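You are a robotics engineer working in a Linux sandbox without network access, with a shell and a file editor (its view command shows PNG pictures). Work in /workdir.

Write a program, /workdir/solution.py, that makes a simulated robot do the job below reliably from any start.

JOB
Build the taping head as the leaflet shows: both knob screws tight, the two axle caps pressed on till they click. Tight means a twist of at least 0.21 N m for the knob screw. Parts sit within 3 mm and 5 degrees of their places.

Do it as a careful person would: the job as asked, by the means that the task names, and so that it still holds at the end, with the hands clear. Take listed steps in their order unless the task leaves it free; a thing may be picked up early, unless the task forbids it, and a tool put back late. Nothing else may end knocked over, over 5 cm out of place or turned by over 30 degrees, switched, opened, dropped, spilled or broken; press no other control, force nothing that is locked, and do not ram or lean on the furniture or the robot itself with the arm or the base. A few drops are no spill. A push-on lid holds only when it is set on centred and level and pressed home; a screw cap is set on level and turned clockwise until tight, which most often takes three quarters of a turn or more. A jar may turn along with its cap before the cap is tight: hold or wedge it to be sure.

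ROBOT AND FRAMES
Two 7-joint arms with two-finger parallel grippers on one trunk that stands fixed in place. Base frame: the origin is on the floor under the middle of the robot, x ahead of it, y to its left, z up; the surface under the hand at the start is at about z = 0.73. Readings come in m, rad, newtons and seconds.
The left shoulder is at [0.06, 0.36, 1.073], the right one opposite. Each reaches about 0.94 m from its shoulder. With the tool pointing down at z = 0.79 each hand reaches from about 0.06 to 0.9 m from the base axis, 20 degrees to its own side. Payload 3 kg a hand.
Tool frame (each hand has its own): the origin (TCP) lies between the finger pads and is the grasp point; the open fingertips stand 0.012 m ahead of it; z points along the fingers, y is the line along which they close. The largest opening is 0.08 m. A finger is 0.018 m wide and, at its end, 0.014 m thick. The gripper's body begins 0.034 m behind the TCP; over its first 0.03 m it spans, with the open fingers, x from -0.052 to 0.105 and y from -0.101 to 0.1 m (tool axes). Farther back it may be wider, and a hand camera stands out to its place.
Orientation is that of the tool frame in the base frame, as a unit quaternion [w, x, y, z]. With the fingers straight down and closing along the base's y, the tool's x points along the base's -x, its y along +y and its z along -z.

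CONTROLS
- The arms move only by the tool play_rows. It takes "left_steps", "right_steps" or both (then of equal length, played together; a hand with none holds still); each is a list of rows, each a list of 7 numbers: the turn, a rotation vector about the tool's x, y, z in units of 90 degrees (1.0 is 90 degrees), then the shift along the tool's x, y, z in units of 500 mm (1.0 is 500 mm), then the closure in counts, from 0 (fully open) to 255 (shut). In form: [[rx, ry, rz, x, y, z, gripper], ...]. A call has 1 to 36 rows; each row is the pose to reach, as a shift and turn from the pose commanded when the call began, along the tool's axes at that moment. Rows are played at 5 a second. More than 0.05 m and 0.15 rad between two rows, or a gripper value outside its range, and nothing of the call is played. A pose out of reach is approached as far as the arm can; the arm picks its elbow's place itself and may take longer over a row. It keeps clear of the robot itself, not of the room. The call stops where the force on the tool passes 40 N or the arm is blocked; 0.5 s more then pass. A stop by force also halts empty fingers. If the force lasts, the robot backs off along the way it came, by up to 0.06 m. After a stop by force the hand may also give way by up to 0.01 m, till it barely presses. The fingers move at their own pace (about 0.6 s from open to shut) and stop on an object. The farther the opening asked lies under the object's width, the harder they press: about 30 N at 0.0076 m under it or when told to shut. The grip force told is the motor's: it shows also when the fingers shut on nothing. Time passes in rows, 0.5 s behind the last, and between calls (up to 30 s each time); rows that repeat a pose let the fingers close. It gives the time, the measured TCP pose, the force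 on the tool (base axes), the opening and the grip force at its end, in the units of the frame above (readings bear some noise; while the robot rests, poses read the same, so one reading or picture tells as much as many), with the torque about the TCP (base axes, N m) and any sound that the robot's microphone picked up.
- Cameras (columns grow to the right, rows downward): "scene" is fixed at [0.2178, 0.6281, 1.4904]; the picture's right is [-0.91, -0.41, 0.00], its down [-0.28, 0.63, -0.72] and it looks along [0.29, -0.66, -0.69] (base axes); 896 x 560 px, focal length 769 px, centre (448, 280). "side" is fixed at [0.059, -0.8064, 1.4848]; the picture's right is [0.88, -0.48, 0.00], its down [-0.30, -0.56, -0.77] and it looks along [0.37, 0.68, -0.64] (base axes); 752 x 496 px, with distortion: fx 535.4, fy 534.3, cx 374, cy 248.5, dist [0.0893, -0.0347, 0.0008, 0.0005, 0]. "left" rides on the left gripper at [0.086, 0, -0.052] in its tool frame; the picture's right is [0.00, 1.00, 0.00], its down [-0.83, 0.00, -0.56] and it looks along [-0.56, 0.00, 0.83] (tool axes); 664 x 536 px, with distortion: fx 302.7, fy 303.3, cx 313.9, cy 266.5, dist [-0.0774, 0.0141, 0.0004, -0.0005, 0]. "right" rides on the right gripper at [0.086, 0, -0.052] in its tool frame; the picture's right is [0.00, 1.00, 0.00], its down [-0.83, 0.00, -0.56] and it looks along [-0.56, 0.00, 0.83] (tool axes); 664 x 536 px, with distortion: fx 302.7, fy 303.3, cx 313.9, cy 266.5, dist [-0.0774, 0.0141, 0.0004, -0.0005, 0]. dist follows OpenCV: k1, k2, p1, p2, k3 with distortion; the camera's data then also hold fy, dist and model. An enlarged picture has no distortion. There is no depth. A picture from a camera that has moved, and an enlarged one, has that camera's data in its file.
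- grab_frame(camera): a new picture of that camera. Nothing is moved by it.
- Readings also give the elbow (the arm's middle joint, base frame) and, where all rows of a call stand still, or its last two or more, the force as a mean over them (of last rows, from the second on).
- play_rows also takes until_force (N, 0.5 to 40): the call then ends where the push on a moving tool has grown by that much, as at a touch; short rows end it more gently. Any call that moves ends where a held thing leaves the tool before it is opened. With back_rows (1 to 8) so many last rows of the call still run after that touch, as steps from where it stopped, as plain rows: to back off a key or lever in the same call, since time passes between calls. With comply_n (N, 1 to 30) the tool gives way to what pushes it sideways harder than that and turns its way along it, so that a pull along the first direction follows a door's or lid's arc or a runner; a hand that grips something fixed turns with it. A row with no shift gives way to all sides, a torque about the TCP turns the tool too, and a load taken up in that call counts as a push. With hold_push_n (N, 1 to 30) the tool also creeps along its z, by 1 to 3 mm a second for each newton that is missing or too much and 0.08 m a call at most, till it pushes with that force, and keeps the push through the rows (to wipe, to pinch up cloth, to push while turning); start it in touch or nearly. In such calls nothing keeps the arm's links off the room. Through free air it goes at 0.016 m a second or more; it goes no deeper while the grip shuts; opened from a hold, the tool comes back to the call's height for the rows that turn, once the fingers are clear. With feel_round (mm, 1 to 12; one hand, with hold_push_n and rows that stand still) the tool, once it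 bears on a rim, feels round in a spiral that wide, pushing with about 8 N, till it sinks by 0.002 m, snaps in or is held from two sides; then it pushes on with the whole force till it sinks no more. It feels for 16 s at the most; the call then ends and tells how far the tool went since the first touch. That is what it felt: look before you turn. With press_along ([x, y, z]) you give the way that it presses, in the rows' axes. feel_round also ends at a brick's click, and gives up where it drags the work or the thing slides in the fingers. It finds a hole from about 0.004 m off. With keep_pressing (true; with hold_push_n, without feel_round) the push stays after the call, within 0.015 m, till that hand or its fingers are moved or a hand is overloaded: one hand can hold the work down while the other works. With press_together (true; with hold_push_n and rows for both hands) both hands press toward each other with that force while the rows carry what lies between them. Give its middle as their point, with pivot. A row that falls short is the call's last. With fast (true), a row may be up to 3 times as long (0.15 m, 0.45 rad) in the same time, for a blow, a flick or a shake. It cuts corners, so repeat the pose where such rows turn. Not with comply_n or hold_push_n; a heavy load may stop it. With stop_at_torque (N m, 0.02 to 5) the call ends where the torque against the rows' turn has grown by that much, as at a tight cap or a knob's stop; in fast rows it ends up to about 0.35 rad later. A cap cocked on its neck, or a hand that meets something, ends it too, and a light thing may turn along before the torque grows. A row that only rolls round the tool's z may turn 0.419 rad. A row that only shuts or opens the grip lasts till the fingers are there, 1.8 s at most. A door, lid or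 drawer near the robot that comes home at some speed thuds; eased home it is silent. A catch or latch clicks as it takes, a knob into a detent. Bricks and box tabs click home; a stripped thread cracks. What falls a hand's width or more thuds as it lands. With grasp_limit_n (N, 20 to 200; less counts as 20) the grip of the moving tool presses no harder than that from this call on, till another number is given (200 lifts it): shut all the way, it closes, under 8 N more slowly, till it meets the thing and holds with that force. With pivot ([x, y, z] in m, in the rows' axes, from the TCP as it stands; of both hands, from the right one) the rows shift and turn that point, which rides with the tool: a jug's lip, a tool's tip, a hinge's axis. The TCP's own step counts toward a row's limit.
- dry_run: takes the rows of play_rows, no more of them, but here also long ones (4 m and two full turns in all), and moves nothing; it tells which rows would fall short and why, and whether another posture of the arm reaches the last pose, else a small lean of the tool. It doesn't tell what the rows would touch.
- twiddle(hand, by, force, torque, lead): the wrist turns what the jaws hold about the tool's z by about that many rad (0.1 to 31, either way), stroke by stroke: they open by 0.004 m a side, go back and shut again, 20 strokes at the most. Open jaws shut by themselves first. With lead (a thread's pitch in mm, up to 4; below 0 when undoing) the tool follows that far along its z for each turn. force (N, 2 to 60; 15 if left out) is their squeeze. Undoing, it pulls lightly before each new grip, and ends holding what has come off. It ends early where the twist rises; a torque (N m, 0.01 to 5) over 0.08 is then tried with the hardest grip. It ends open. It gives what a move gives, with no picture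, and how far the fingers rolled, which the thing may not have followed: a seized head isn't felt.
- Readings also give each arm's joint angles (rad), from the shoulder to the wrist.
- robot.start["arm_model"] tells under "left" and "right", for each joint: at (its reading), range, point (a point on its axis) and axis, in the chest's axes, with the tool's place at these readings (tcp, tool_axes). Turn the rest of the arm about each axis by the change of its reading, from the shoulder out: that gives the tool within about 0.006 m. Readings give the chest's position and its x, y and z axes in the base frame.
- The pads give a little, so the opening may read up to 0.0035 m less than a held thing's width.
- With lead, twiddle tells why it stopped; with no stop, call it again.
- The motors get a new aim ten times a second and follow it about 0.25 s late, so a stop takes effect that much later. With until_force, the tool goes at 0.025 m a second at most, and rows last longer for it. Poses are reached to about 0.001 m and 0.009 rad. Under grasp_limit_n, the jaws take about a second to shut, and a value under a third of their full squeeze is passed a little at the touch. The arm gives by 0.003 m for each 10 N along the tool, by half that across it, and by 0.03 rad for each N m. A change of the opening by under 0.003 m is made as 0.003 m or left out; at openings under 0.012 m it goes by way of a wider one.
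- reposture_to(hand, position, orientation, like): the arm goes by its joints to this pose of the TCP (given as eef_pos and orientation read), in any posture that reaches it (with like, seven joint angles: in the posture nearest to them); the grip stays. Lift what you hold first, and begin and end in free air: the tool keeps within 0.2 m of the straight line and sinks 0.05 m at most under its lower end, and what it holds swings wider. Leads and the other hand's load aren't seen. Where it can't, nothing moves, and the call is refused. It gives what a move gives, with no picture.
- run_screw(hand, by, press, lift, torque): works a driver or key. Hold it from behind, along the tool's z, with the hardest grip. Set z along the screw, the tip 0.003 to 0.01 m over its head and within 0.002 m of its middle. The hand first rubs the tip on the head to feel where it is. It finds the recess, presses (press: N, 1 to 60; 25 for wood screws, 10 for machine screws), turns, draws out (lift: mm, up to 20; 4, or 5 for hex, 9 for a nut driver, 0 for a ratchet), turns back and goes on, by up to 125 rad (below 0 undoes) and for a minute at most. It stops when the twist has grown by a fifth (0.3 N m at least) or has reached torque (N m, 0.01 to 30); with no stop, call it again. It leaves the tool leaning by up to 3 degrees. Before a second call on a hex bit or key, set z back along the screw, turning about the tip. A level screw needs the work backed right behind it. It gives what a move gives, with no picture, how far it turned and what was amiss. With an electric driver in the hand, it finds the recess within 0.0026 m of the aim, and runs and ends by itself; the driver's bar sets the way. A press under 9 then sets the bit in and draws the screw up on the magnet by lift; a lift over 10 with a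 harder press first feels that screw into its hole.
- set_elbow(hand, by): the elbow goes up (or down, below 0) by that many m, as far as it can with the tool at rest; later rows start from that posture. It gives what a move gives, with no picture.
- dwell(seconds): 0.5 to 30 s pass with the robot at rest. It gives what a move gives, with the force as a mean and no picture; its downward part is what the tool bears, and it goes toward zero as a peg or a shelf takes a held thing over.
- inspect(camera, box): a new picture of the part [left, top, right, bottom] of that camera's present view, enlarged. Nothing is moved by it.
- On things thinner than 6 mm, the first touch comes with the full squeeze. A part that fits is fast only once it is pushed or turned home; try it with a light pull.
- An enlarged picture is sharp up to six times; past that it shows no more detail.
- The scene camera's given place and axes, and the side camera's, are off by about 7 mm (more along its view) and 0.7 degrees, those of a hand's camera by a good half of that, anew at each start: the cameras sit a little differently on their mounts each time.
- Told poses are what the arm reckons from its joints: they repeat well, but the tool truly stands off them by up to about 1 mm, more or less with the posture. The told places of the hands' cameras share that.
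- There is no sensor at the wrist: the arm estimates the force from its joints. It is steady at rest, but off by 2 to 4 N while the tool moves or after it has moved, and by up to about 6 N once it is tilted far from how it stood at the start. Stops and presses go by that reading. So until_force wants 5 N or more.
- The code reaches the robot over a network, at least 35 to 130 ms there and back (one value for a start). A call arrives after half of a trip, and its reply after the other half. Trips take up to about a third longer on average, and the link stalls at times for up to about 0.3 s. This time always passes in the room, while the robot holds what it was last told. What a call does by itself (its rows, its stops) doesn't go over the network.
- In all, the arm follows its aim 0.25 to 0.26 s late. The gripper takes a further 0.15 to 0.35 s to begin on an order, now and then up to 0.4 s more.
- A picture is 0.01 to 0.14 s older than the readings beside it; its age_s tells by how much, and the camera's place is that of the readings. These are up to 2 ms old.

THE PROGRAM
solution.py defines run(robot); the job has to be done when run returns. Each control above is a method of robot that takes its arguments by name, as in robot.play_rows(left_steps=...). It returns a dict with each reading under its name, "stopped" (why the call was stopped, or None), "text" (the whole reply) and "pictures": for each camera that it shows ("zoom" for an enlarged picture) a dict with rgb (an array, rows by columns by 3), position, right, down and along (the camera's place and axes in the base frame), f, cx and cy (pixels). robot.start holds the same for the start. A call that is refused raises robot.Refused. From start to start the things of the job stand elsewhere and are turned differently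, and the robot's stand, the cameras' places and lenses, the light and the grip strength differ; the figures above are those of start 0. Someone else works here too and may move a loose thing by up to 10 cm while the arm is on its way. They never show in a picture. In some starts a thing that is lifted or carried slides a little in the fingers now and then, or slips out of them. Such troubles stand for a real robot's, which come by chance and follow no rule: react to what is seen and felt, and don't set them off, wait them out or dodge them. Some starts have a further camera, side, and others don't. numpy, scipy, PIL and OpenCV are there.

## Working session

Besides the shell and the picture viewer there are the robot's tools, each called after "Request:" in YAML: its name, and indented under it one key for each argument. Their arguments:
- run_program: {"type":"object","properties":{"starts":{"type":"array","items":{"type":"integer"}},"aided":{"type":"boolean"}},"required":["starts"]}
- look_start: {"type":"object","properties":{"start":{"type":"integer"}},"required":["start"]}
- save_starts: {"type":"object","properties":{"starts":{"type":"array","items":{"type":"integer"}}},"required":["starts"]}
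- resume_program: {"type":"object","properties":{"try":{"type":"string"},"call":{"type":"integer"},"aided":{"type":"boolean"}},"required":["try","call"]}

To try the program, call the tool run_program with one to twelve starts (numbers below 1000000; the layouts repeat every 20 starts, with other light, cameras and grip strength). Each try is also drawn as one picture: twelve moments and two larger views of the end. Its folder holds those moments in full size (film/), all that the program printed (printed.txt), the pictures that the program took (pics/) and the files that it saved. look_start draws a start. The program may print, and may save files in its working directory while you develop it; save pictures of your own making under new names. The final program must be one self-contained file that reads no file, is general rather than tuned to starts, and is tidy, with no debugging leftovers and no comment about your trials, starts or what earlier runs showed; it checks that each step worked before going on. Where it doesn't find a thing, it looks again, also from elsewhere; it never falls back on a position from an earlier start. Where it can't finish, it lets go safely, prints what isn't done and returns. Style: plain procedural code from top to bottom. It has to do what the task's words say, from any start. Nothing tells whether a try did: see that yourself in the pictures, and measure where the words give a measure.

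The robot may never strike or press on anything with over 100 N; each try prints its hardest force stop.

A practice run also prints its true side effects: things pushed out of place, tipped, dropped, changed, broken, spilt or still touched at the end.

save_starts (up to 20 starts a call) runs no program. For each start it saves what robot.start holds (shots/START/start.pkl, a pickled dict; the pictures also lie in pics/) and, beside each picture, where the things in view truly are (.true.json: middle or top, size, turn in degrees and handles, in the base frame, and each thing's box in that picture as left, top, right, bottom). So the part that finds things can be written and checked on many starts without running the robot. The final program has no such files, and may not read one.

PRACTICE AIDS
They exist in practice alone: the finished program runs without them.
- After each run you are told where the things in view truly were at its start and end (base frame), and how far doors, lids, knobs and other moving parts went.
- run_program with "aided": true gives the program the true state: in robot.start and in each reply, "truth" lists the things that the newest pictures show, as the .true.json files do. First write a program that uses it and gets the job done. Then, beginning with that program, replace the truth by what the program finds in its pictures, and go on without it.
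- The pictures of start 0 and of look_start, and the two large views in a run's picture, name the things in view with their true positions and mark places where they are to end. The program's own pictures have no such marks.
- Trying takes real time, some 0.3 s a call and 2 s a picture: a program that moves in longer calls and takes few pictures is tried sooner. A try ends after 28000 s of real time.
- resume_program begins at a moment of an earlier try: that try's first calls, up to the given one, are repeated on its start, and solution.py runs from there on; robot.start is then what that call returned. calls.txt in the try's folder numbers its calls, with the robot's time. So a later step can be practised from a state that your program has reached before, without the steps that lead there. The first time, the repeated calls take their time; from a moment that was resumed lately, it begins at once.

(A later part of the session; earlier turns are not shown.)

Request:
run_program:
  starts: [292,293,294,295,296,297,298,299,300,303,304,308]

```text
start 292: the program ran to its end; ended at 1193 s after 636 calls; force stops 0; side effects: none; picture: runs/061_start292/film.png
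truly, at the start (base frame, m): head frame middle [0.528, -0.037, 0.778], turned -89.0 degrees; spacer sleeve middle [0.393, 0.146, 0.764], turned 116.0 degrees; spacer sleeve middle [0.502, 0.215, 0.764], turned 82.0 degrees; guide roller middle [0.394, -0.003, 0.763], turned 79.0 degrees; guide roller middle [0.673, -0.055, 0.763], turned -41.0 degrees; guide roller middle [0.459, 0.377, 0.763], turned 107.0 degrees; wiper roller middle [0.426, 0.047, 0.763], turned -89.0 degrees; press roller middle [0.619, 0.251, 0.758], turned 103.0 degrees; flanged bush middle [0.783, 0.254, 0.739], turned -178.0 degrees; flanged bush middle [0.432, 0.214, 0.739], turned -90.0 degrees; tape chute middle [0.553, 0.169, 0.763], turned 2.0 degrees; cover plate middle [0.509, -0.305, 0.746], turned -90.0 degrees; knob screw middle [0.664, -0.171, 0.74], turned -69.0 degrees; knob screw middle [0.654, -0.406, 0.74], turned 39.0 degrees; axle cap middle [0.391, -0.206, 0.738], turned 57.0 degrees; axle cap middle [0.407, -0.16, 0.738], turned 34.0 degrees
truly, at the end (base frame, m): head frame middle [0.527, -0.039, 0.778], turned -89.0 degrees; spacer sleeve middle [0.477, 0.058, 0.777], turned 103.0 degrees; spacer sleeve middle [0.576, -0.136, 0.777], turned 59.0 degrees; guide roller middle [0.571, -0.026, 0.776], turned 137.0 degrees; guide roller middle [0.52, 0.017, 0.776], turned 0.0 degrees; guide roller middle [0.568, 0.05, 0.776], turned 59.0 degrees; wiper roller middle [0.49, -0.131, 0.776], turned -38.0 degrees; press roller middle [0.538, -0.082, 0.777], turned 79.0 degrees; flanged bush middle [0.538, -0.083, 0.752], turned 132.0 degrees; flanged bush middle [0.538, -0.082, 0.801], turned -36.0 degrees; tape chute middle [0.482, -0.037, 0.776], turned -89.0 degrees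; cover plate middle [0.527, -0.039, 0.826], turned -89.0 degrees; knob screw middle [0.477, 0.059, 0.821], turned -105.0 degrees; knob screw middle [0.576, -0.136, 0.821], turned 93.0 degrees; axle cap middle [0.537, -0.082, 0.825], turned 54.0 degrees; axle cap middle [0.49, -0.131, 0.825], turned 52.0 degrees

start 293: the program ran to its end; ended at 1093 s after 612 calls; force stops 0; side effects: none; picture: runs/061_start293/film.png
truly, at the start (base frame, m): head frame middle [0.571, 0.061, 0.778], turned -76.0 degrees; spacer sleeve middle [0.367, 0.326, 0.764], turned -62.0 degrees; spacer sleeve middle [0.608, 0.432, 0.764], turned 16.0 degrees; guide roller middle [0.348, 0.003, 0.763], turned -87.0 degrees; guide roller middle [0.405, 0.394, 0.763], turned -152.0 degrees; guide roller middle [0.449, 0.22, 0.763], turned -150.0 degrees; wiper roller middle [0.527, 0.262, 0.763], turned 136.0 degrees; press roller middle [0.429, 0.132, 0.758], turned 148.0 degrees; flanged bush middle [0.36, 0.064, 0.739], turned 159.0 degrees; flanged bush middle [0.376, 0.236, 0.739], turned -113.0 degrees; tape chute middle [0.442, 0.325, 0.763], turned 125.0 degrees; cover plate middle [0.411, -0.251, 0.746], turned 97.0 degrees; knob screw middle [0.609, -0.279, 0.74], turned -142.0 degrees; knob screw middle [0.524, -0.13, 0.74], turned 75.0 degrees; axle cap middle [0.605, -0.199, 0.738], turned -158.0 degrees; axle cap middle [0.599, -0.148, 0.738], turned -91.0 degrees
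truly, at the end (base frame, m): head frame middle [0.571, 0.061, 0.778], turned -76.0 degrees; spacer sleeve middle [0.641, -0.023, 0.777], turned -161.0 degrees; spacer sleeve middle [0.501, 0.144, 0.777], turned -10.0 degrees; guide roller middle [0.591, 0.156, 0.776], turned -108.0 degrees; guide roller middle [0.551, 0.114, 0.776], turned 172.0 degrees; guide roller middle [0.611, 0.083, 0.776], turned -174.0 degrees; wiper roller middle [0.557, -0.038, 0.776], turned 107.0 degrees; press roller middle [0.591, 0.021, 0.777], turned -120.0 degrees; flanged bush middle [0.591, 0.021, 0.752], turned -150.0 degrees; flanged bush middle [0.591, 0.021, 0.801], turned -71.0 degrees; tape chute middle [0.527, 0.052, 0.776], turned -76.0 degrees; cover plate middle [0.571, 0.061, 0.826], turned -76.0 degrees; knob screw middle [0.641, -0.023, 0.821], turned -72.0 degrees; knob screw middle [0.501, 0.144, 0.821], turned -36.0 degrees; axle cap middle [0.556, -0.038, 0.825], turned -132.0 degrees; axle cap middle [0.591, 0.02, 0.825], turned -66.0 degrees

start 294: the program ran to its end; ended at 1150 s after 635 calls; force stops 0; side effects: none; picture: runs/061_start294/film.png
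truly, at the start (base frame, m): head frame middle [0.549, -0.153, 0.778], turned -90.0 degrees; spacer sleeve middle [0.406, 0.277, 0.764], turned -140.0 degrees; spacer sleeve middle [0.513, 0.231, 0.764], turned 170.0 degrees; guide roller middle [0.451, 0.114, 0.763], turned 47.0 degrees; guide roller middle [0.386, -0.075, 0.763], turned -30.0 degrees; guide roller middle [0.584, 0.0, 0.763], turned -22.0 degrees; wiper roller middle [0.397, 0.174, 0.763], turned 29.0 degrees; press roller middle [0.584, 0.231, 0.758], turned -102.0 degrees; flanged bush middle [0.438, -0.125, 0.739], turned 61.0 degrees; flanged bush middle [0.492, 0.173, 0.739], turned -86.0 degrees; tape chute middle [0.589, 0.064, 0.763], turned 32.0 degrees; cover plate middle [0.461, -0.437, 0.746], turned 94.0 degrees; knob screw middle [0.398, -0.216, 0.74], turned 86.0 degrees; knob screw middle [0.652, -0.573, 0.74], turned -43.0 degrees; axle cap middle [0.436, -0.274, 0.738], turned 22.0 degrees; axle cap middle [0.643, -0.185, 0.738], turned -52.0 degrees
truly, at the end (base frame, m): head frame middle [0.548, -0.153, 0.778], turned -91.0 degrees; spacer sleeve middle [0.594, -0.252, 0.777], turned -173.0 degrees; spacer sleeve middle [0.501, -0.055, 0.777], turned 136.0 degrees; guide roller middle [0.591, -0.066, 0.776], turned 38.0 degrees; guide roller middle [0.592, -0.142, 0.776], turned -11.0 degrees; guide roller middle [0.543, -0.098, 0.776], turned 6.0 degrees; wiper roller middle [0.509, -0.245, 0.776], turned -5.0 degrees; press roller middle [0.557, -0.198, 0.777], turned 143.0 degrees; flanged bush middle [0.558, -0.198, 0.752], turned 26.0 degrees; flanged bush middle [0.558, -0.198, 0.801], turned -16.0 degrees; tape chute middle [0.503, -0.151, 0.776], turned -90.0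 degrees; cover plate middle [0.548, -0.154, 0.826], turned -91.0 degrees; knob screw middle [0.501, -0.055, 0.821], turned 154.0 degrees; knob screw middle [0.595, -0.252, 0.821], turned -50.0 degrees; axle cap middle [0.558, -0.197, 0.825], turned 23.0 degrees; axle cap middle [0.509, -0.245, 0.825], turned 22.0 degrees

start 295: the program ran to its end; ended at 1054 s after 632 calls; force stops 0; side effects: none; picture: runs/061_start295/film.png
truly, at the start (base frame, m): head frame middle [0.391, 0.03, 0.778], turned -178.0 degrees; spacer sleeve middle [0.295, 0.175, 0.764], turned 88.0 degrees; spacer sleeve middle [0.499, 0.219, 0.764], turned 91.0 degrees; guide roller middle [0.259, -0.131, 0.763], turned -91.0 degrees; guide roller middle [0.248, 0.268, 0.763], turned -49.0 degrees; guide roller middle [0.402, 0.195, 0.763], turned 103.0 degrees; wiper roller middle [0.53, 0.317, 0.763], turned 53.0 degrees; press roller middle [0.361, 0.421, 0.758], turned 136.0 degrees; flanged bush middle [0.429, -0.111, 0.739], turned 132.0 degrees; flanged bush middle [0.353, 0.147, 0.739], turned -69.0 degrees; tape chute middle [0.655, 0.266, 0.763], turned 81.0 degrees; cover plate middle [0.317, -0.286, 0.746], turned -93.0 degrees; knob screw middle [0.575, -0.31, 0.74], turned 64.0 degrees; knob screw middle [0.554, -0.268, 0.74], turned -17.0 degrees; axle cap middle [0.452, -0.16, 0.738], turned -174.0 degrees; axle cap middle [0.306, -0.134, 0.738], turned 113.0 degrees
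truly, at the end (base frame, m): head frame middle [0.391, 0.029, 0.778], turned -178.0 degrees; spacer sleeve middle [0.295, -0.023, 0.777], turned 36.0 degrees; spacer sleeve middle [0.486, 0.08, 0.777], turned 79.0 degrees; guide roller middle [0.404, -0.014, 0.776], turned -68.0 degrees; guide roller middle [0.446, 0.037, 0.776], turned 107.0 degrees; guide roller middle [0.481, -0.01, 0.776], turned 85.0 degrees; wiper roller middle [0.297, 0.063, 0.776], turned 0.0 degrees; press roller middle [0.348, 0.017, 0.777], turned 68.0 degrees; flanged bush middle [0.347, 0.017, 0.752], turned 93.0 degrees; flanged bush middle [0.347, 0.017, 0.801], turned -100.0 degrees; tape chute middle [0.391, 0.074, 0.776], turned -178.0 degrees; cover plate middle [0.391, 0.029, 0.826], turned -178.0 degrees; knob screw middle [0.295, -0.023, 0.821], turned 171.0 degrees; knob screw middle [0.487, 0.081, 0.821], turned 144.0 degrees; axle cap middle [0.347, 0.017, 0.825], turned 178.0 degrees; axle cap middle [0.297, 0.063, 0.825], turned 131.0 degrees

start 296: the program ran to its end; ended at 1280 s after 736 calls; force stops 0; side effects: none; picture: runs/061_start296/film.png
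truly, at the start (base frame, m): head frame middle [0.545, -0.09, 0.778], turned -79.0 degrees; spacer sleeve middle [0.336, -0.141, 0.764], turned 8.0 degrees; spacer sleeve middle [0.569, 0.163, 0.764], turned 103.0 degrees; guide roller middle [0.35, -0.027, 0.763], turned -100.0 degrees; guide roller middle [0.408, 0.058, 0.763], turned 149.0 degrees; guide roller middle [0.422, 0.196, 0.763], turned 118.0 degrees; wiper roller middle [0.565, 0.263, 0.763], turned -52.0 degrees; press roller middle [0.489, 0.185, 0.758], turned 179.0 degrees; flanged bush middle [0.411, -0.009, 0.739], turned 144.0 degrees; flanged bush middle [0.461, 0.12, 0.739], turned -106.0 degrees; tape chute middle [0.483, 0.33, 0.763], turned -111.0 degrees; cover plate middle [0.42, -0.467, 0.746], turned 89.0 degrees; knob screw middle [0.402, -0.104, 0.74], turned -124.0 degrees; knob screw middle [0.682, -0.385, 0.74], turned -22.0 degrees; axle cap middle [0.361, -0.278, 0.738], turned 96.0 degrees; axle cap middle [0.411, -0.179, 0.738], turned -33.0 degrees
truly, at the end (base frame, m): head frame middle [0.545, -0.09, 0.778], turned -79.0 degrees; spacer sleeve middle [0.61, -0.177, 0.777], turned 1.0 degrees; spacer sleeve middle [0.478, -0.004, 0.777], turned 76.0 degrees; guide roller middle [0.528, -0.037, 0.776], turned -77.0 degrees; guide roller middle [0.586, -0.07, 0.776], turned 145.0 degrees; guide roller middle [0.569, 0.004, 0.776], turned 109.0 degrees; wiper roller middle [0.525, -0.188, 0.776], turned -101.0 degrees; press roller middle [0.563, -0.132, 0.777], turned 157.0 degrees; flanged bush middle [0.563, -0.132, 0.752], turned 57.0 degrees; flanged bush middle [0.563, -0.132, 0.801], turned -63.0 degrees; tape chute middle [0.501, -0.097, 0.776], turned -79.0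 degrees; cover plate middle [0.545, -0.091, 0.826], turned -79.0 degrees; knob screw middle [0.611, -0.177, 0.821], turned -81.0 degrees; knob screw middle [0.479, -0.004, 0.821], turned 101.0 degrees; axle cap middle [0.525, -0.188, 0.824], turned 105.0 degrees; axle cap middle [0.563, -0.132, 0.825], turned -3.0 degrees

start 297: the program ran to its end; ended at 1185 s after 613 calls; force stops 0; side effects: none; picture: runs/061_start297/film.png
truly, at the start (base frame, m): head frame middle [0.41, -0.109, 0.778], turned -85.0 degrees; spacer sleeve middle [0.544, -0.155, 0.764], turned 12.0 degrees; spacer sleeve middle [0.504, 0.151, 0.764], turned 2.0 degrees; guide roller middle [0.247, -0.037, 0.763], turned -151.0 degrees; guide roller middle [0.32, 0.32, 0.763], turned -142.0 degrees; guide roller middle [0.263, 0.061, 0.763], turned -73.0 degrees; wiper roller middle [0.549, 0.095, 0.763], turned 50.0 degrees; press roller middle [0.463, 0.224, 0.758], turned -26.0 degrees; flanged bush middle [0.453, 0.099, 0.739], turned -143.0 degrees; flanged bush middle [0.378, 0.166, 0.739], turned -109.0 degrees; tape chute middle [0.253, -0.197, 0.763], turned -127.0 degrees; cover plate middle [0.324, -0.45, 0.746], turned 112.0 degrees; knob screw middle [0.544, -0.435, 0.74], turned 155.0 degrees; knob screw middle [0.452, -0.257, 0.74], turned 163.0 degrees; axle cap middle [0.252, -0.123, 0.738], turned 87.0 degrees; axle cap middle [0.533, -0.085, 0.738], turned 65.0 degrees
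truly, at the end (base frame, m): head frame middle [0.41, -0.11, 0.778], turned -85.0 degrees; spacer sleeve middle [0.466, -0.204, 0.777], turned 53.0 degrees; spacer sleeve middle [0.353, -0.016, 0.777], turned 3.0 degrees; guide roller middle [0.444, -0.019, 0.776], turned -140.0 degrees; guide roller middle [0.399, -0.055, 0.776], turned -113.0 degrees; guide roller middle [0.452, -0.094, 0.776], turned -105.0 degrees; wiper roller middle [0.38, -0.205, 0.776], turned -24.0 degrees; press roller middle [0.423, -0.153, 0.777], turned -40.0 degrees; flanged bush middle [0.424, -0.152, 0.752], turned -116.0 degrees; flanged bush middle [0.423, -0.153, 0.801], turned -145.0 degrees; tape chute middle [0.365, -0.112, 0.776], turned -85.0 degrees; cover plate middle [0.41, -0.11, 0.826], turned -85.0 degrees; knob screw middle [0.354, -0.016, 0.821], turned 5.0 degrees; knob screw middle [0.466, -0.203, 0.821], turned 2.0 degrees; axle cap middle [0.423, -0.153, 0.825], turned 9.0 degrees; axle cap middle [0.38, -0.204, 0.825], turned 109.0 degrees

start 298: the program ran to its end; ended at 1073 s after 605 calls; force stops 0; side effects: none; picture: runs/061_start298/film.png
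truly, at the start (base frame, m): head frame middle [0.521, 0.011, 0.778], turned 179.0 degrees; spacer sleeve middle [0.655, 0.215, 0.764], turned -77.0 degrees; spacer sleeve middle [0.497, 0.221, 0.764], turned 78.0 degrees; guide roller middle [0.518, 0.394, 0.763], turned -115.0 degrees; guide roller middle [0.488, 0.142, 0.763], turned 0.0 degrees; guide roller middle [0.341, 0.187, 0.763], turned 168.0 degrees; wiper roller middle [0.618, 0.354, 0.763], turned -123.0 degrees; press roller middle [0.44, 0.506, 0.758], turned -63.0 degrees; flanged bush middle [0.403, 0.238, 0.739], turned -68.0 degrees; flanged bush middle [0.498, 0.313, 0.739], turned -89.0 degrees; tape chute middle [0.554, 0.304, 0.763], turned 116.0 degrees; cover plate middle [0.404, -0.249, 0.746], turned -89.0 degrees; knob screw middle [0.675, -0.196, 0.74], turned 38.0 degrees; knob screw middle [0.512, -0.129, 0.74], turned 158.0 degrees; axle cap middle [0.344, -0.084, 0.738], turned 22.0 degrees; axle cap middle [0.722, -0.136, 0.738], turned -95.0 degrees
truly, at the end (base frame, m): head frame middle [0.52, 0.01, 0.778], turned 180.0 degrees; spacer sleeve middle [0.422, -0.038, 0.777], turned -155.0 degrees; spacer sleeve middle [0.618, 0.058, 0.777], turned 73.0 degrees; guide roller middle [0.532, -0.034, 0.776], turned -160.0 degrees; guide roller middle [0.608, -0.032, 0.776], turned -4.0 degrees; guide roller middle [0.576, 0.016, 0.776], turned 156.0 degrees; wiper roller middle [0.429, 0.049, 0.776], turned -171.0 degrees; press roller middle [0.476, 0.0, 0.777], turned -134.0 degrees; flanged bush middle [0.476, 0.0, 0.752], turned -146.0 degrees; flanged bush middle [0.477, 0.001, 0.801], turned -54.0 degrees; tape chute middle [0.522, 0.055, 0.776], turned 180.0 degrees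; cover plate middle [0.52, 0.011, 0.826], turned 180.0 degrees; knob screw middle [0.422, -0.037, 0.821], turned 156.0 degrees; knob screw middle [0.619, 0.058, 0.821], turned -30.0 degrees; axle cap middle [0.476, 0.0, 0.825], turned 25.0 degrees; axle cap middle [0.429, 0.049, 0.825], turned -111.0 degrees

start 299: the program ran to its end; ended at 687 s after 429 calls; force stops 0; side effects: none; picture: runs/061_start299/film.png
truly, at the start (base frame, m): head frame middle [0.457, -0.054, 0.778], turned -90.0 degrees; spacer sleeve middle [0.452, 0.277, 0.764], turned -85.0 degrees; spacer sleeve middle [0.304, 0.318, 0.764], turned 37.0 degrees; guide roller middle [0.362, 0.102, 0.763], turned -158.0 degrees; guide roller middle [0.485, 0.214, 0.763], turned 87.0 degrees; guide roller middle [0.513, 0.114, 0.763], turned 48.0 degrees; wiper roller middle [0.599, 0.248, 0.763], turned 113.0 degrees; press roller middle [0.525, 0.323, 0.758], turned -132.0 degrees; flanged bush middle [0.603, -0.022, 0.739], turned 28.0 degrees; flanged bush middle [0.379, 0.252, 0.739], turned -86.0 degrees; tape chute middle [0.685, 0.151, 0.763], turned 129.0 degrees; cover plate middle [0.352, -0.35, 0.746], turned -99.0 degrees; knob screw middle [0.563, -0.24, 0.74], turned 134.0 degrees; knob screw middle [0.485, -0.413, 0.74], turned -177.0 degrees; axle cap middle [0.586, -0.133, 0.738], turned 157.0 degrees; axle cap middle [0.334, -0.16, 0.738], turned 70.0 degrees
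truly, at the end (base frame, m): head frame middle [0.457, -0.055, 0.778], turned -90.0 degrees; spacer sleeve middle [0.452, 0.277, 0.764], turned -85.0 degrees; spacer sleeve middle [0.304, 0.318, 0.764], turned 37.0 degrees; guide roller middle [0.465, 0.008, 0.755], turned -147.0 degrees; guide roller middle [0.501, -0.043, 0.776], turned 67.0 degrees; guide roller middle [0.498, 0.034, 0.776], turned 43.0 degrees; wiper roller middle [0.599, 0.248, 0.763], turned 113.0 degrees; press roller middle [0.467, -0.099, 0.777], turned 134.0 degrees; flanged bush middle [0.467, -0.099, 0.752], turned -59.0 degrees; flanged bush middle [0.467, -0.099, 0.801], turned -136.0 degrees; tape chute middle [0.685, 0.151, 0.763], turned 129.0 degrees; cover plate middle [0.352, -0.35, 0.746], turned -99.0 degrees; knob screw middle [0.563, -0.24, 0.74], turned 134.0 degrees; knob screw middle [0.485, -0.413, 0.74], turned -177.0 degrees; axle cap middle [0.641, 0.391, 0.738], turned 147.0 degrees; axle cap middle [0.334, -0.16, 0.738], turned 70.0 degrees
Stopped: no way was found to take the guide roller to its place.
Not fitted: guide roller, wiper roller, tape chute, spacer sleeve, spacer sleeve, cover plate, knob screw, knob screw, axle cap, axle cap

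start 300: the program ran to its end; ended at 1080 s after 619 calls; force stops 0; side effects: none; picture: runs/061_start300/film.png
truly, at the start (base frame, m): head frame middle [0.445, -0.009, 0.778], turned -85.0 degrees; spacer sleeve middle [0.491, 0.192, 0.764], turned -99.0 degrees; spacer sleeve middle [0.689, 0.316, 0.764], turned 137.0 degrees; guide roller middle [0.421, 0.236, 0.763], turned 148.0 degrees; guide roller middle [0.336, -0.032, 0.763], turned -83.0 degrees; guide roller middle [0.335, 0.174, 0.763], turned 112.0 degrees; wiper roller middle [0.649, 0.198, 0.763], turned -75.0 degrees; press roller middle [0.58, 0.057, 0.758], turned -97.0 degrees; flanged bush middle [0.321, -0.161, 0.739], turned 178.0 degrees; flanged bush middle [0.415, 0.152, 0.739], turned -76.0 degrees; tape chute middle [0.466, 0.263, 0.763], turned -85.0 degrees; cover plate middle [0.455, -0.455, 0.746], turned -92.0 degrees; knob screw middle [0.648, -0.327, 0.74], turned -102.0 degrees; knob screw middle [0.575, -0.257, 0.74], turned 71.0 degrees; axle cap middle [0.512, -0.185, 0.738], turned 26.0 degrees; axle cap middle [0.583, -0.485, 0.738], turned -34.0 degrees
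truly, at the end (base frame, m): head frame middle [0.444, -0.01, 0.778], turned -85.0 degrees; spacer sleeve middle [0.501, -0.103, 0.777], turned -125.0 degrees; spacer sleeve middle [0.388, 0.084, 0.777], turned 106.0 degrees; guide roller middle [0.478, 0.082, 0.776], turned 65.0 degrees; guide roller middle [0.487, 0.006, 0.776], turned -151.0 degrees; guide roller middle [0.434, 0.045, 0.776], turned 107.0 degrees; wiper roller middle [0.415, -0.105, 0.776], turned -119.0 degrees; press roller middle [0.458, -0.053, 0.777], turned -141.0 degrees; flanged bush middle [0.459, -0.053, 0.752], turned 180.0 degrees; flanged bush middle [0.458, -0.052, 0.801], turned -59.0 degrees; tape chute middle [0.4, -0.011, 0.776], turned -85.0 degrees; cover plate middle [0.445, -0.01, 0.826], turned -85.0 degrees; knob screw middle [0.388, 0.084, 0.821], turned -48.0 degrees; knob screw middle [0.501, -0.103, 0.821], turned 147.0 degrees; axle cap middle [0.415, -0.105, 0.825], turned 14.0 degrees; axle cap middle [0.458, -0.052, 0.825], turned -29.0 degrees

start 303: the program ran to its end; ended at 1209 s after 725 calls; force stops 0; side effects: none; picture: runs/061_start303/film.png
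truly, at the start (base frame, m): head frame middle [0.65, -0.05, 0.778], turned -90.0 degrees; spacer sleeve middle [0.782, 0.264, 0.764], turned -68.0 degrees; spacer sleeve middle [0.728, 0.175, 0.764], turned 151.0 degrees; guide roller middle [0.639, 0.257, 0.763], turned 127.0 degrees; guide roller middle [0.534, 0.052, 0.763], turned -9.0 degrees; guide roller middle [0.581, 0.185, 0.763], turned -4.0 degrees; wiper roller middle [0.576, 0.109, 0.763], turned -162.0 degrees; press roller middle [0.553, 0.272, 0.758], turned -41.0 degrees; flanged bush middle [0.711, 0.392, 0.739], turned 153.0 degrees; flanged bush middle [0.63, 0.207, 0.739], turned -94.0 degrees; tape chute middle [0.68, 0.105, 0.763], turned 10.0 degrees; cover plate middle [0.601, -0.326, 0.746], turned -90.0 degrees; knob screw middle [0.537, -0.046, 0.74], turned 179.0 degrees; knob screw middle [0.745, -0.118, 0.74], turned -90.0 degrees; axle cap middle [0.829, -0.217, 0.738], turned -50.0 degrees; axle cap middle [0.502, -0.315, 0.738], turned -44.0 degrees
truly, at the end (base frame, m): head frame middle [0.649, -0.05, 0.778], turned -90.0 degrees; spacer sleeve middle [0.698, -0.148, 0.777], turned -78.0 degrees; spacer sleeve middle [0.601, 0.048, 0.777], turned 144.0 degrees; guide roller middle [0.693, -0.039, 0.776], turned 113.0 degrees; guide roller middle [0.644, 0.006, 0.776], turned 95.0 degrees; guide roller middle [0.691, 0.038, 0.776], turned -26.0 degrees; wiper roller middle [0.611, -0.142, 0.776], turned -170.0 degrees; press roller middle [0.659, -0.095, 0.777], turned -160.0 degrees; flanged bush middle [0.659, -0.095, 0.752], turned 123.0 degrees; flanged bush middle [0.659, -0.095, 0.801], turned 161.0 degrees; tape chute middle [0.605, -0.048, 0.776], turned -90.0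 degrees; cover plate middle [0.649, -0.051, 0.826], turned -90.0 degrees; knob screw middle [0.697, -0.148, 0.821], turned -104.0 degrees; knob screw middle [0.602, 0.048, 0.821], turned -11.0 degrees; axle cap middle [0.611, -0.142, 0.825], turned 12.0 degrees; axle cap middle [0.659, -0.094, 0.825], turned -20.0 degrees

start 304: the program ran to its end; ended at 1144 s after 683 calls; force stops 0; side effects: none; picture: runs/061_start304/film.png
truly, at the start (base frame, m): head frame middle [0.585, -0.044, 0.778], turned 82.0 degrees; spacer sleeve middle [0.529, 0.116, 0.764], turned 45.0 degrees; spacer sleeve middle [0.397, 0.321, 0.764], turned 113.0 degrees; guide roller middle [0.372, 0.223, 0.763], turned 67.0 degrees; guide roller middle [0.443, -0.155, 0.763], turned -118.0 degrees; guide roller middle [0.527, 0.185, 0.763], turned -168.0 degrees; wiper roller middle [0.608, 0.298, 0.763], turned 139.0 degrees; press roller middle [0.615, 0.217, 0.758], turned -106.0 degrees; flanged bush middle [0.461, 0.155, 0.739], turned -25.0 degrees; flanged bush middle [0.377, 0.108, 0.739], turned -78.0 degrees; tape chute middle [0.453, -0.022, 0.763], turned -51.0 degrees; cover plate middle [0.441, -0.349, 0.746], turned -89.0 degrees; knob screw middle [0.387, -0.168, 0.74], turned 58.0 degrees; knob screw middle [0.673, -0.372, 0.74], turned -39.0 degrees; axle cap middle [0.428, 0.052, 0.738], turned -136.0 degrees; axle cap middle [0.379, -0.056, 0.738], turned -148.0 degrees
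truly, at the end (base frame, m): head frame middle [0.584, -0.045, 0.778], turned 82.0 degrees; spacer sleeve middle [0.618, -0.149, 0.777], turned 29.0 degrees; spacer sleeve middle [0.552, 0.059, 0.777], turned 82.0 degrees; guide roller middle [0.582, -0.101, 0.776], turned 54.0 degrees; guide roller middle [0.539, -0.05, 0.776], turned -97.0 degrees; guide roller middle [0.531, -0.126, 0.776], turned 170.0 degrees; wiper roller middle [0.635, 0.041, 0.776], turned -96.0 degrees; press roller middle [0.581, 0.0, 0.777], turned -135.0 degrees; flanged bush middle [0.581, 0.0, 0.752], turned -82.0 degrees; flanged bush middle [0.581, 0.0, 0.801], turned -73.0 degrees; tape chute middle [0.628, -0.053, 0.776], turned 82.0 degrees; cover plate middle [0.585, -0.045, 0.826], turned 82.0 degrees; knob screw middle [0.618, -0.148, 0.821], turned 148.0 degrees; knob screw middle [0.551, 0.059, 0.821], turned 123.0 degrees; axle cap middle [0.635, 0.041, 0.825], turned -177.0 degrees; axle cap middle [0.581, 0.0, 0.825], turned -155.0 degrees

start 308: the program ran to its end; ended at 1489 s after 827 calls; force stops 1, the hardest at 40 N; side effects: none; picture: runs/061_start308/film.png
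truly, at the start (base frame, m): head frame middle [0.382, -0.18, 0.778], turned -87.0 degrees; spacer sleeve middle [0.466, 0.079, 0.764], turned -73.0 degrees; spacer sleeve middle [0.516, 0.026, 0.764], turned -171.0 degrees; guide roller middle [0.51, -0.26, 0.763], turned 22.0 degrees; guide roller middle [0.598, 0.15, 0.763], turned -156.0 degrees; guide roller middle [0.529, -0.159, 0.763], turned -42.0 degrees; wiper roller middle [0.32, 0.221, 0.763], turned 1.0 degrees; press roller middle [0.306, 0.037, 0.758], turned 2.0 degrees; flanged bush middle [0.435, 0.014, 0.739], turned 37.0 degrees; flanged bush middle [0.241, 0.115, 0.739], turned -81.0 degrees; tape chute middle [0.269, -0.037, 0.763], turned 79.0 degrees; cover plate middle [0.307, -0.54, 0.746], turned 94.0 degrees; knob screw middle [0.423, -0.471, 0.74], turned -13.0 degrees; knob screw middle [0.555, -0.474, 0.74], turned -76.0 degrees; axle cap middle [0.522, -0.404, 0.738], turned 39.0 degrees; axle cap middle [0.277, -0.219, 0.738], turned 115.0 degrees
truly, at the end (base frame, m): head frame middle [0.381, -0.18, 0.778], turned -88.0 degrees; spacer sleeve middle [0.329, -0.085, 0.777], turned -86.0 degrees; spacer sleeve middle [0.433, -0.277, 0.777], turned 21.0 degrees; guide roller middle [0.373, -0.125, 0.776], turned 83.0 degrees; guide roller middle [0.419, -0.091, 0.776], turned 172.0 degrees; guide roller middle [0.424, -0.167, 0.776], turned -86.0 degrees; wiper roller middle [0.347, -0.274, 0.776], turned -103.0 degrees; press roller middle [0.393, -0.223, 0.777], turned -10.0 degrees; flanged bush middle [0.393, -0.224, 0.752], turned 47.0 degrees; flanged bush middle [0.393, -0.224, 0.801], turned -108.0 degrees; tape chute middle [0.336, -0.181, 0.776], turned -87.0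 degrees; cover plate middle [0.381, -0.181, 0.826], turned -88.0 degrees; knob screw middle [0.433, -0.276, 0.821], turned 107.0 degrees; knob screw middle [0.329, -0.084, 0.821], turned 108.0 degrees; axle cap middle [0.347, -0.274, 0.825], turned 69.0 degrees; axle cap middle [0.393, -0.224, 0.825], turned -162.0 degrees
```

```bash
cd /workdir; for s in 292 293 294 295 296 297 298 300 303 304 308; do echo "$s: $(grep -c SKIPPED runs/061_start$s/log.txt) skipped, tips $(grep -c '> click_on_with_tips' runs/061_start$s/log.txt), $(grep -o 'heard: [a-z]*' runs/061_start$s/log.txt | tr '\n' ' ') $(grep -o 'SKIPPED PRESS lean.*' runs/061_start$s/log.txt | awk '{print $4}' | tr '\n' ' ') slips $(grep -c 'left the tool' runs/061_start$s/log.txt)"; done; awk '/===== step 5/{p=1} p' runs/061_start299/log.txt | grep -v "fit measure_thing\|fit gone\|dry " | cut -c1-230 | head -110
```

```text
292: 2 skipped, tips 2, heard: snap heard: snap  1 10  slips 0
293: 2 skipped, tips 2, heard: snap heard: snap  1 0  slips 0
294: 2 skipped, tips 2, heard: snap heard: snap  10 30  slips 0
295: 2 skipped, tips 2, heard: snap heard: snap  0 0  slips 0
296: 2 skipped, tips 3, heard: thud heard: snap heard: snap  0 10  slips 3
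297: 2 skipped, tips 2, heard: snap heard: snap  20 20  slips 0
298: 2 skipped, tips 2, heard: snap heard: snap  0 10  slips 0
300: 2 skipped, tips 2, heard: snap heard: snap  0 10  slips 0
303: 2 skipped, tips 2, heard: thud heard: snap heard: snap  1 20  slips 1
304: 2 skipped, tips 2, heard: thud heard: snap heard: snap  0 1  slips 2
308: 2 skipped, tips 4, heard: thud heard: thud heard: snap heard: snap  0 10  slips 5
[287 396s] ===== step 5 guide
[287 396s]  > tip_frame 
[294 414s]   approach ('right', '[ 0.4111 -0.0697  0.8235]y0t0.1', 'z', array([-0.,  0., -1.]), 'd', array([0., 0.]))
[295 416s]   play_rows {'until_force': 10} |  | F [0.7, 1.3, 0.0] M [-0.13, 0.13, 0.09] gap 0.0202 z 0.8247
[300 427s]  < tip_frame = True cpu0.3
[300 427s]  > look_for  (guide@[0.464 0.011 0.755])
[309 440s]   find guide ['[0.479 0.019 0.754] 0.78/1.30 t90', '[0.479 0.019 0.755] 0.80/1.12 t90', '[0.479 0.019 0.755] 0.81/1.06 t90', '[0.482 0.021 0.742] 0.46/0.92 t90', '[ 0.398 -0.245  0.747] 0.35/0.71 t90']
[309 440s]      truly []
[312 450s]   < confirmed = (guide@[0.479 0.019 0.755]) cpu0.1
[312 450s]  < look_for = None cpu5.5
[312 450s]   > tip_frame 
[317 460s]    approach ('right', '[ 0.5005 -0.0421  0.8231]y0t0.1', 'z', array([ 0.,  0., -1.]), 'd', array([0., 0.]))
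[318 463s]    play_rows {'until_force': 10} |  | F [0.0, -0.5, -0.4] M [0.1, -0.09, 0.1] gap 0.0197 z 0.823
[323 473s]   < tip_frame = True cpu0.3
[323 473s]   > look_for  (guide@[0.479 0.019 0.755])
[332 486s]    find guide ['[0.465 0.01  0.754] 0.79/1.32 t90', '[0.465 0.009 0.756] 0.84/1.17 t90', '[0.465 0.009 0.756] 0.83/1.09 t90', '[0.467 0.011 0.742] 0.49/0.96 t90']
[332 486s]       truly []
[335 495s]    < confirmed = (guide@[0.465 0.01  0.755]) cpu0.1
[335 495s]   < look_for = None cpu4.6
[335 495s]    > tip_frame 
[340 505s]     approach ('right', '[ 0.4113 -0.0704  0.8234]y-0t0.2', 'z', array([-0.,  0., -1.]), 'd', array([0., 0.]))
[341 508s]     play_rows {'until_force': 10} |  | F [0.7, -0.8, -0.2] M [0.1, -0.11, 0.08] gap 0.0197 z 0.8242
[346 519s]    < tip_frame = True cpu0.3
[346 519s]    > look_for  (guide@[0.465 0.01  0.755])
[355 532s]     find guide ['[0.475 0.015 0.754] 0.80/1.32 t90', '[0.475 0.015 0.756] 0.83/1.15 t90', '[0.475 0.015 0.756] 0.84/1.10 t90', '[0.478 0.017 0.742] 0.52/0.98 t90', '[ 0.399 -0.245  0.747] 0.34/0.71 t90']
[355 532s]        truly []
[358 541s]     < confirmed = (guide@[0.475 0.015 0.755]) cpu0.1
[358 541s]    < look_for = None cpu4.7
[358 541s]     > tip_frame 
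[363 551s]      approach ('right', '[ 0.5013 -0.0427  0.8232]y0t0.1', 'z', array([ 0.,  0., -1.]), 'd', array([0., 0.]))
[364 554s]      play_rows {'until_force': 10} |  | F [-1.0, -2.5, 1.0] M [0.39, -0.13, 0.14] gap 0.0197 z 0.8238
[369 564s]     < tip_frame = True cpu0.3
[369 564s]     > look_for  (guide@[0.475 0.015 0.755])
[378 577s]      find guide ['[0.465 0.008 0.754] 0.80/1.34 t90', '[0.465 0.008 0.756] 0.86/1.20 t90', '[0.465 0.008 0.756] 0.86/1.13 t90', '[0.467 0.01  0.742] 0.54/1.01 t90']
[378 577s]         truly []
[381 586s]      < confirmed = (guide@[0.465 0.008 0.755]) cpu0.1
[381 586s]     < look_for = None cpu4.7
[381 586s]      > tip_frame 
[386 596s]       approach ('right', '[ 0.4112 -0.0711  0.8235]y0t0.1', 'z', array([-0.,  0., -1.]), 'd', array([0., 0.]))
[387 598s]       play_rows {'until_force': 10} |  | F [-1.4, -1.4, -0.9] M [0.21, -0.23, 0.13] gap 0.0197 z 0.8233
[392 610s]      < tip_frame = True cpu0.3
[392 610s]      > look_for  (guide@[0.465 0.008 0.755])
[401 622s]       find guide ['[0.478 0.017 0.754] 0.74/1.26 t90', '[0.478 0.017 0.756] 0.82/1.14 t90', '[0.478 0.017 0.756] 0.84/1.09 t89', '[0.481 0.019 0.742] 0.49/0.95 t90', '[ 0.393 -0.245  0.747] 0.36/0.73 t90']
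[401 622s]          truly []
[404 632s]       < confirmed = (guide@[0.478 0.017 0.755]) cpu0.1
[404 632s]      < look_for = None cpu5.2
[404 632s]       > tip_frame 
[409 643s]        approach ('right', '[ 0.5013 -0.0428  0.8233]y0t0.1', 'z', array([ 0.,  0., -1.]), 'd', array([0., 0.]))
[410 645s]        play_rows {'until_force': 10} |  | F [0.3, -1.5, -1.1] M [0.12, -0.06, 0.14] gap 0.0197 z 0.8242
[415 656s]       < tip_frame = True cpu0.3
[415 656s]       > look_for  (guide@[0.478 0.017 0.755])
[424 668s]        find guide ['[0.465 0.008 0.754] 0.80/1.35 t90', '[0.465 0.008 0.755] 0.81/1.17 t89', '[0.465 0.008 0.755] 0.83/1.10 t90', '[0.467 0.01  0.742] 0.52/1.00 t90']
[424 668s]           truly []
[427 678s]        < confirmed = (guide@[0.465 0.008 0.755]) cpu0.1
[427 678s]       < look_for = None cpu4.9
[427 678s]        > tip_frame 
[427 678s]        < tip_frame = False cpu0.0
[427 678s]        > rake  guide@[0.465 0.008 0.755]
[427 678s]         approach None
[427 678s]         approach None
[427 678s]         approach None
[427 678s]         approach None
[427 678s]        < rake = False cpu0.7
[427 678s]        > shift_head  guide@[0.465 0.008 0.755]
[427 678s]        < shift_head = False cpu0.0
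[429 687s] end
```

View /workdir/runs/061_start299/film.png

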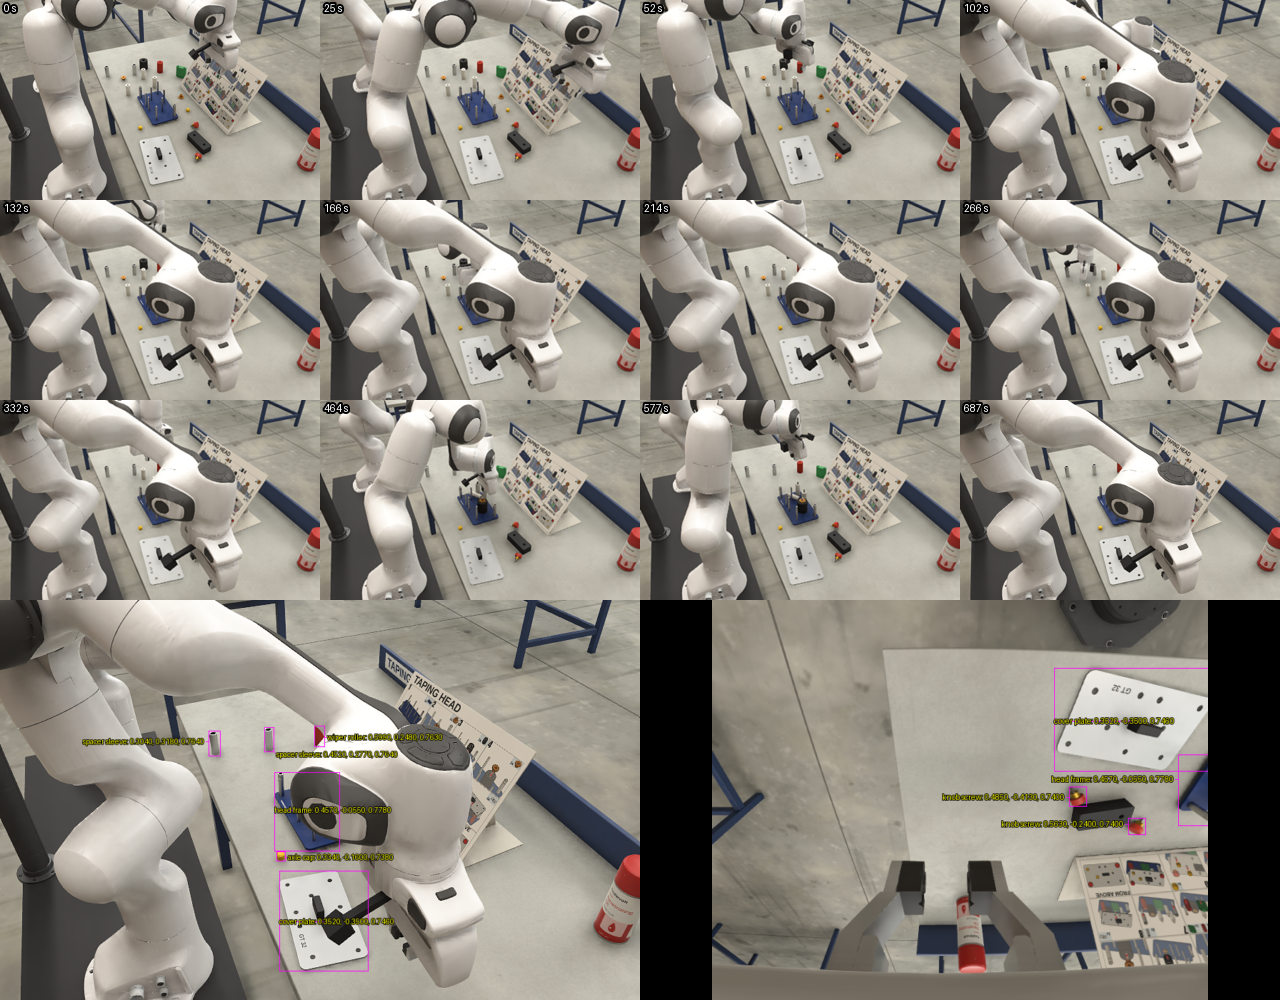

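```bash
cd /workdir; awk '/===== step 3/{p=1} /===== step 5/{exit} p' runs/061_start299/log.txt | grep -v "fit measure_thing\|fit gone\|dry \|truly" | cut -c1-250 | head -70; ls runs/061_start299/o0[123]*guide* | tail -22 | xargs -n1 basename | tr '\n' ' '
```

```text
[199 283s] ===== step 3 guide
[201 283s] < next_move = (guide@[0.362 0.103 0.763], left, [0.362  0.1028 0.787 ]y-86t0.0, ([0.4986 0.0347 0.7443]y-90t0.1), head@[ 0.457 -0.053  0.78 ]) cpu1.2
[201 283s] > take  left guide@[0.362 0.103 0.763] [0.    0.    0.057]y0t0.0
[210 296s]   play_rows {'until_force': 10} |  | F [-0.5, -0.3, 1.1] M [0.1, -0.12, 0.09] gap 0.0364 z 0.7877
[211 297s]  < grasp = True cpu0.0
[212 301s] < take = True cpu0.2
[212 301s] > put  left head@[ 0.457 -0.053  0.78 ] ([-0.088   0.042   0.0137]y0t0.0)
[215 303s]   play_rows {} | heard: thud / stopped in row 7 (left hand): the held thing left the tool; the commanded pose is now the measured one | F [-2.3, -0.7, -0.5] M [-0.06, -0.26, 0.17] gap 0.0 z 0.9167
[216 304s]   dwell {'seconds': 1} |  | F [0.9, -0.6, -1.0] M [0.21, 0.03, -0.08] gap 0.0799 z 1.0408
[216 304s]  < line_up = None cpu0.0
[216 304s] < put = None cpu0.0
[220 307s]   fit seated guide share 0.16 n109 d[ 0.   0.1 -1.5] r[-0.  0. -0.]
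[221 307s]   fit seated guide share 0.19 n109 d[ 0.1  0.1 -1.9] r[-0.  0.  0.]
[221 307s]  < gap_over = None cpu0.7
[221 307s] < finish = False cpu0.7
[221 307s] > look_for  (guide@[0.499 0.035 0.776])
[230 322s]  find guide ['[0.464 0.011 0.754] 0.85/1.53 t90', '[0.465 0.011 0.756] 0.89/1.38 t90', '[0.465 0.011 0.756] 0.90/1.21 t90', '[0.461 0.009 0.742] 0.32/0.83 t90', '[ 0.466 -0.172  0.858] 0.42/0.73 t0']
[233 332s]  < confirmed = (guide@[0.464 0.011 0.755]) cpu0.1
[233 332s] < look_for = None cpu4.7
[235 332s] < next_move = (guide@[0.513 0.115 0.763], left, [0.5133 0.1147 0.787 ]y-75t0.0, ([0.4988 0.0345 0.7437]y-90t0.1), head@[ 0.457 -0.054  0.78 ]) cpu0.9
[235 332s] > take  left guide@[0.513 0.115 0.763] [0.    0.    0.057]y0t0.0
[244 342s]   play_rows {'until_force': 10} |  | F [0.4, 0.2, 2.4] M [0.01, -0.05, 0.16] gap 0.036 z 0.7877
[245 343s]  < grasp = True cpu0.0
[246 347s] < take = True cpu0.2
[246 347s] > put  left head@[ 0.457 -0.054  0.78 ] ([-0.088   0.042   0.0137]y0t0.0)
[250 349s]   fit grip guide share 0.93 n104 d[ 0.3 -0.1 -0. ] r[ 0.   0.1 -0. ] 
[253 351s]   fit grip guide share 0.92 n104 d[-0.  -0.2  0.1] r[ 0.  0. -0.] 
[255 353s]  < line_up = [0.4987 0.0345 0.7436]y-80t0.1 cpu0.4
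[255 353s]  residual [-0.5 -0.3 85.7]
[256 359s]  play_rows {'until_force': 10} |  | F [-0.6, 0.6, 1.3] M [0.08, -0.06, 0.24] gap 0.0231 z 0.8006
[256 359s]  lowered True [ 0.1  0.2 -0.3]
[256 359s] < put = [0.4987 0.0345 0.7436]y-80t0.1 cpu0.4
[260 363s]   fit seated guide share 0.99 n124 d[0.2 0.3 1. ] r[-0.  -0.1  0. ]
[260 363s]  < gap_over = 0.0009971188723358893 cpu0.2
[260 363s] < finish = True cpu0.2
[260 363s] ===== step 4 guide
[262 363s] < next_move = (guide@[0.485 0.215 0.763], left, [0.485  0.2146 0.7871]y-69t0.0, ([ 0.5011 -0.0415  0.7438]y-90t0.1), head@[ 0.457 -0.054  0.78 ]) cpu0.5
[262 363s] > take  left guide@[0.485 0.215 0.763] [-0.    -0.     0.057]y0t0.0
[271 374s]   play_rows {'until_force': 10} |  | F [-0.3, -0.1, 0.8] M [-0.04, -0.23, 0.11] gap 0.0361 z 0.7868
[272 376s]  < grasp = True cpu0.0
[273 379s] < take = True cpu0.2
[273 379s] > put  left head@[ 0.457 -0.054  0.78 ] ([-0.012   0.044   0.0137]y0t0.0)
[277 382s]   fit grip guide share 0.93 n106 d[ 0.2 -0.7  0.1] r[-0.   0.1 -0. ] 
[280 384s]   fit grip guide share 0.95 n106 d[ 0.2 -0.1 -0. ] r[-0.  0.  0.] 
[282 386s]  < line_up = [ 0.5008 -0.0412  0.7444]y-90t0.1 cpu0.4
[282 386s]  residual [-0.4  0.1 84.7]
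[283 393s]  play_rows {'until_force': 10} |  | F [0.6, -2.4, 1.3] M [0.3, -0.12, 0.21] gap 0.0235 z 0.8006
[283 393s]  lowered True [-0.1  0.3 -0.1]
[283 393s] < put = [ 0.5008 -0.0412  0.7444]y-90t0.1 cpu0.4
[287 396s]   fit seated guide share 0.99 n125 d[-0.   0.5  0.7] r[-0.1 -0.  -0. ]
[287 396s]  < gap_over = 0.0006783517592945376 cpu0.2
[287 396s] < finish = True cpu0.2
o0206_guide.jpg o0208_guide.jpg o0220_guide.jpg o0221_guide.jpg o0233_guide.jpg o0240_guide.jpg o0242_guide.jpg o0250_guide.jpg o0253_guide.jpg o0260_guide.jpg o0267_guide.jpg o0269_guide.jpg o0277_guide.jpg o0280_guide.jpg o0287_guide.jpg o0312_guide.jpg o0335_guide.jpg o0358_guide.jpg o0381_guide.jpg 
```

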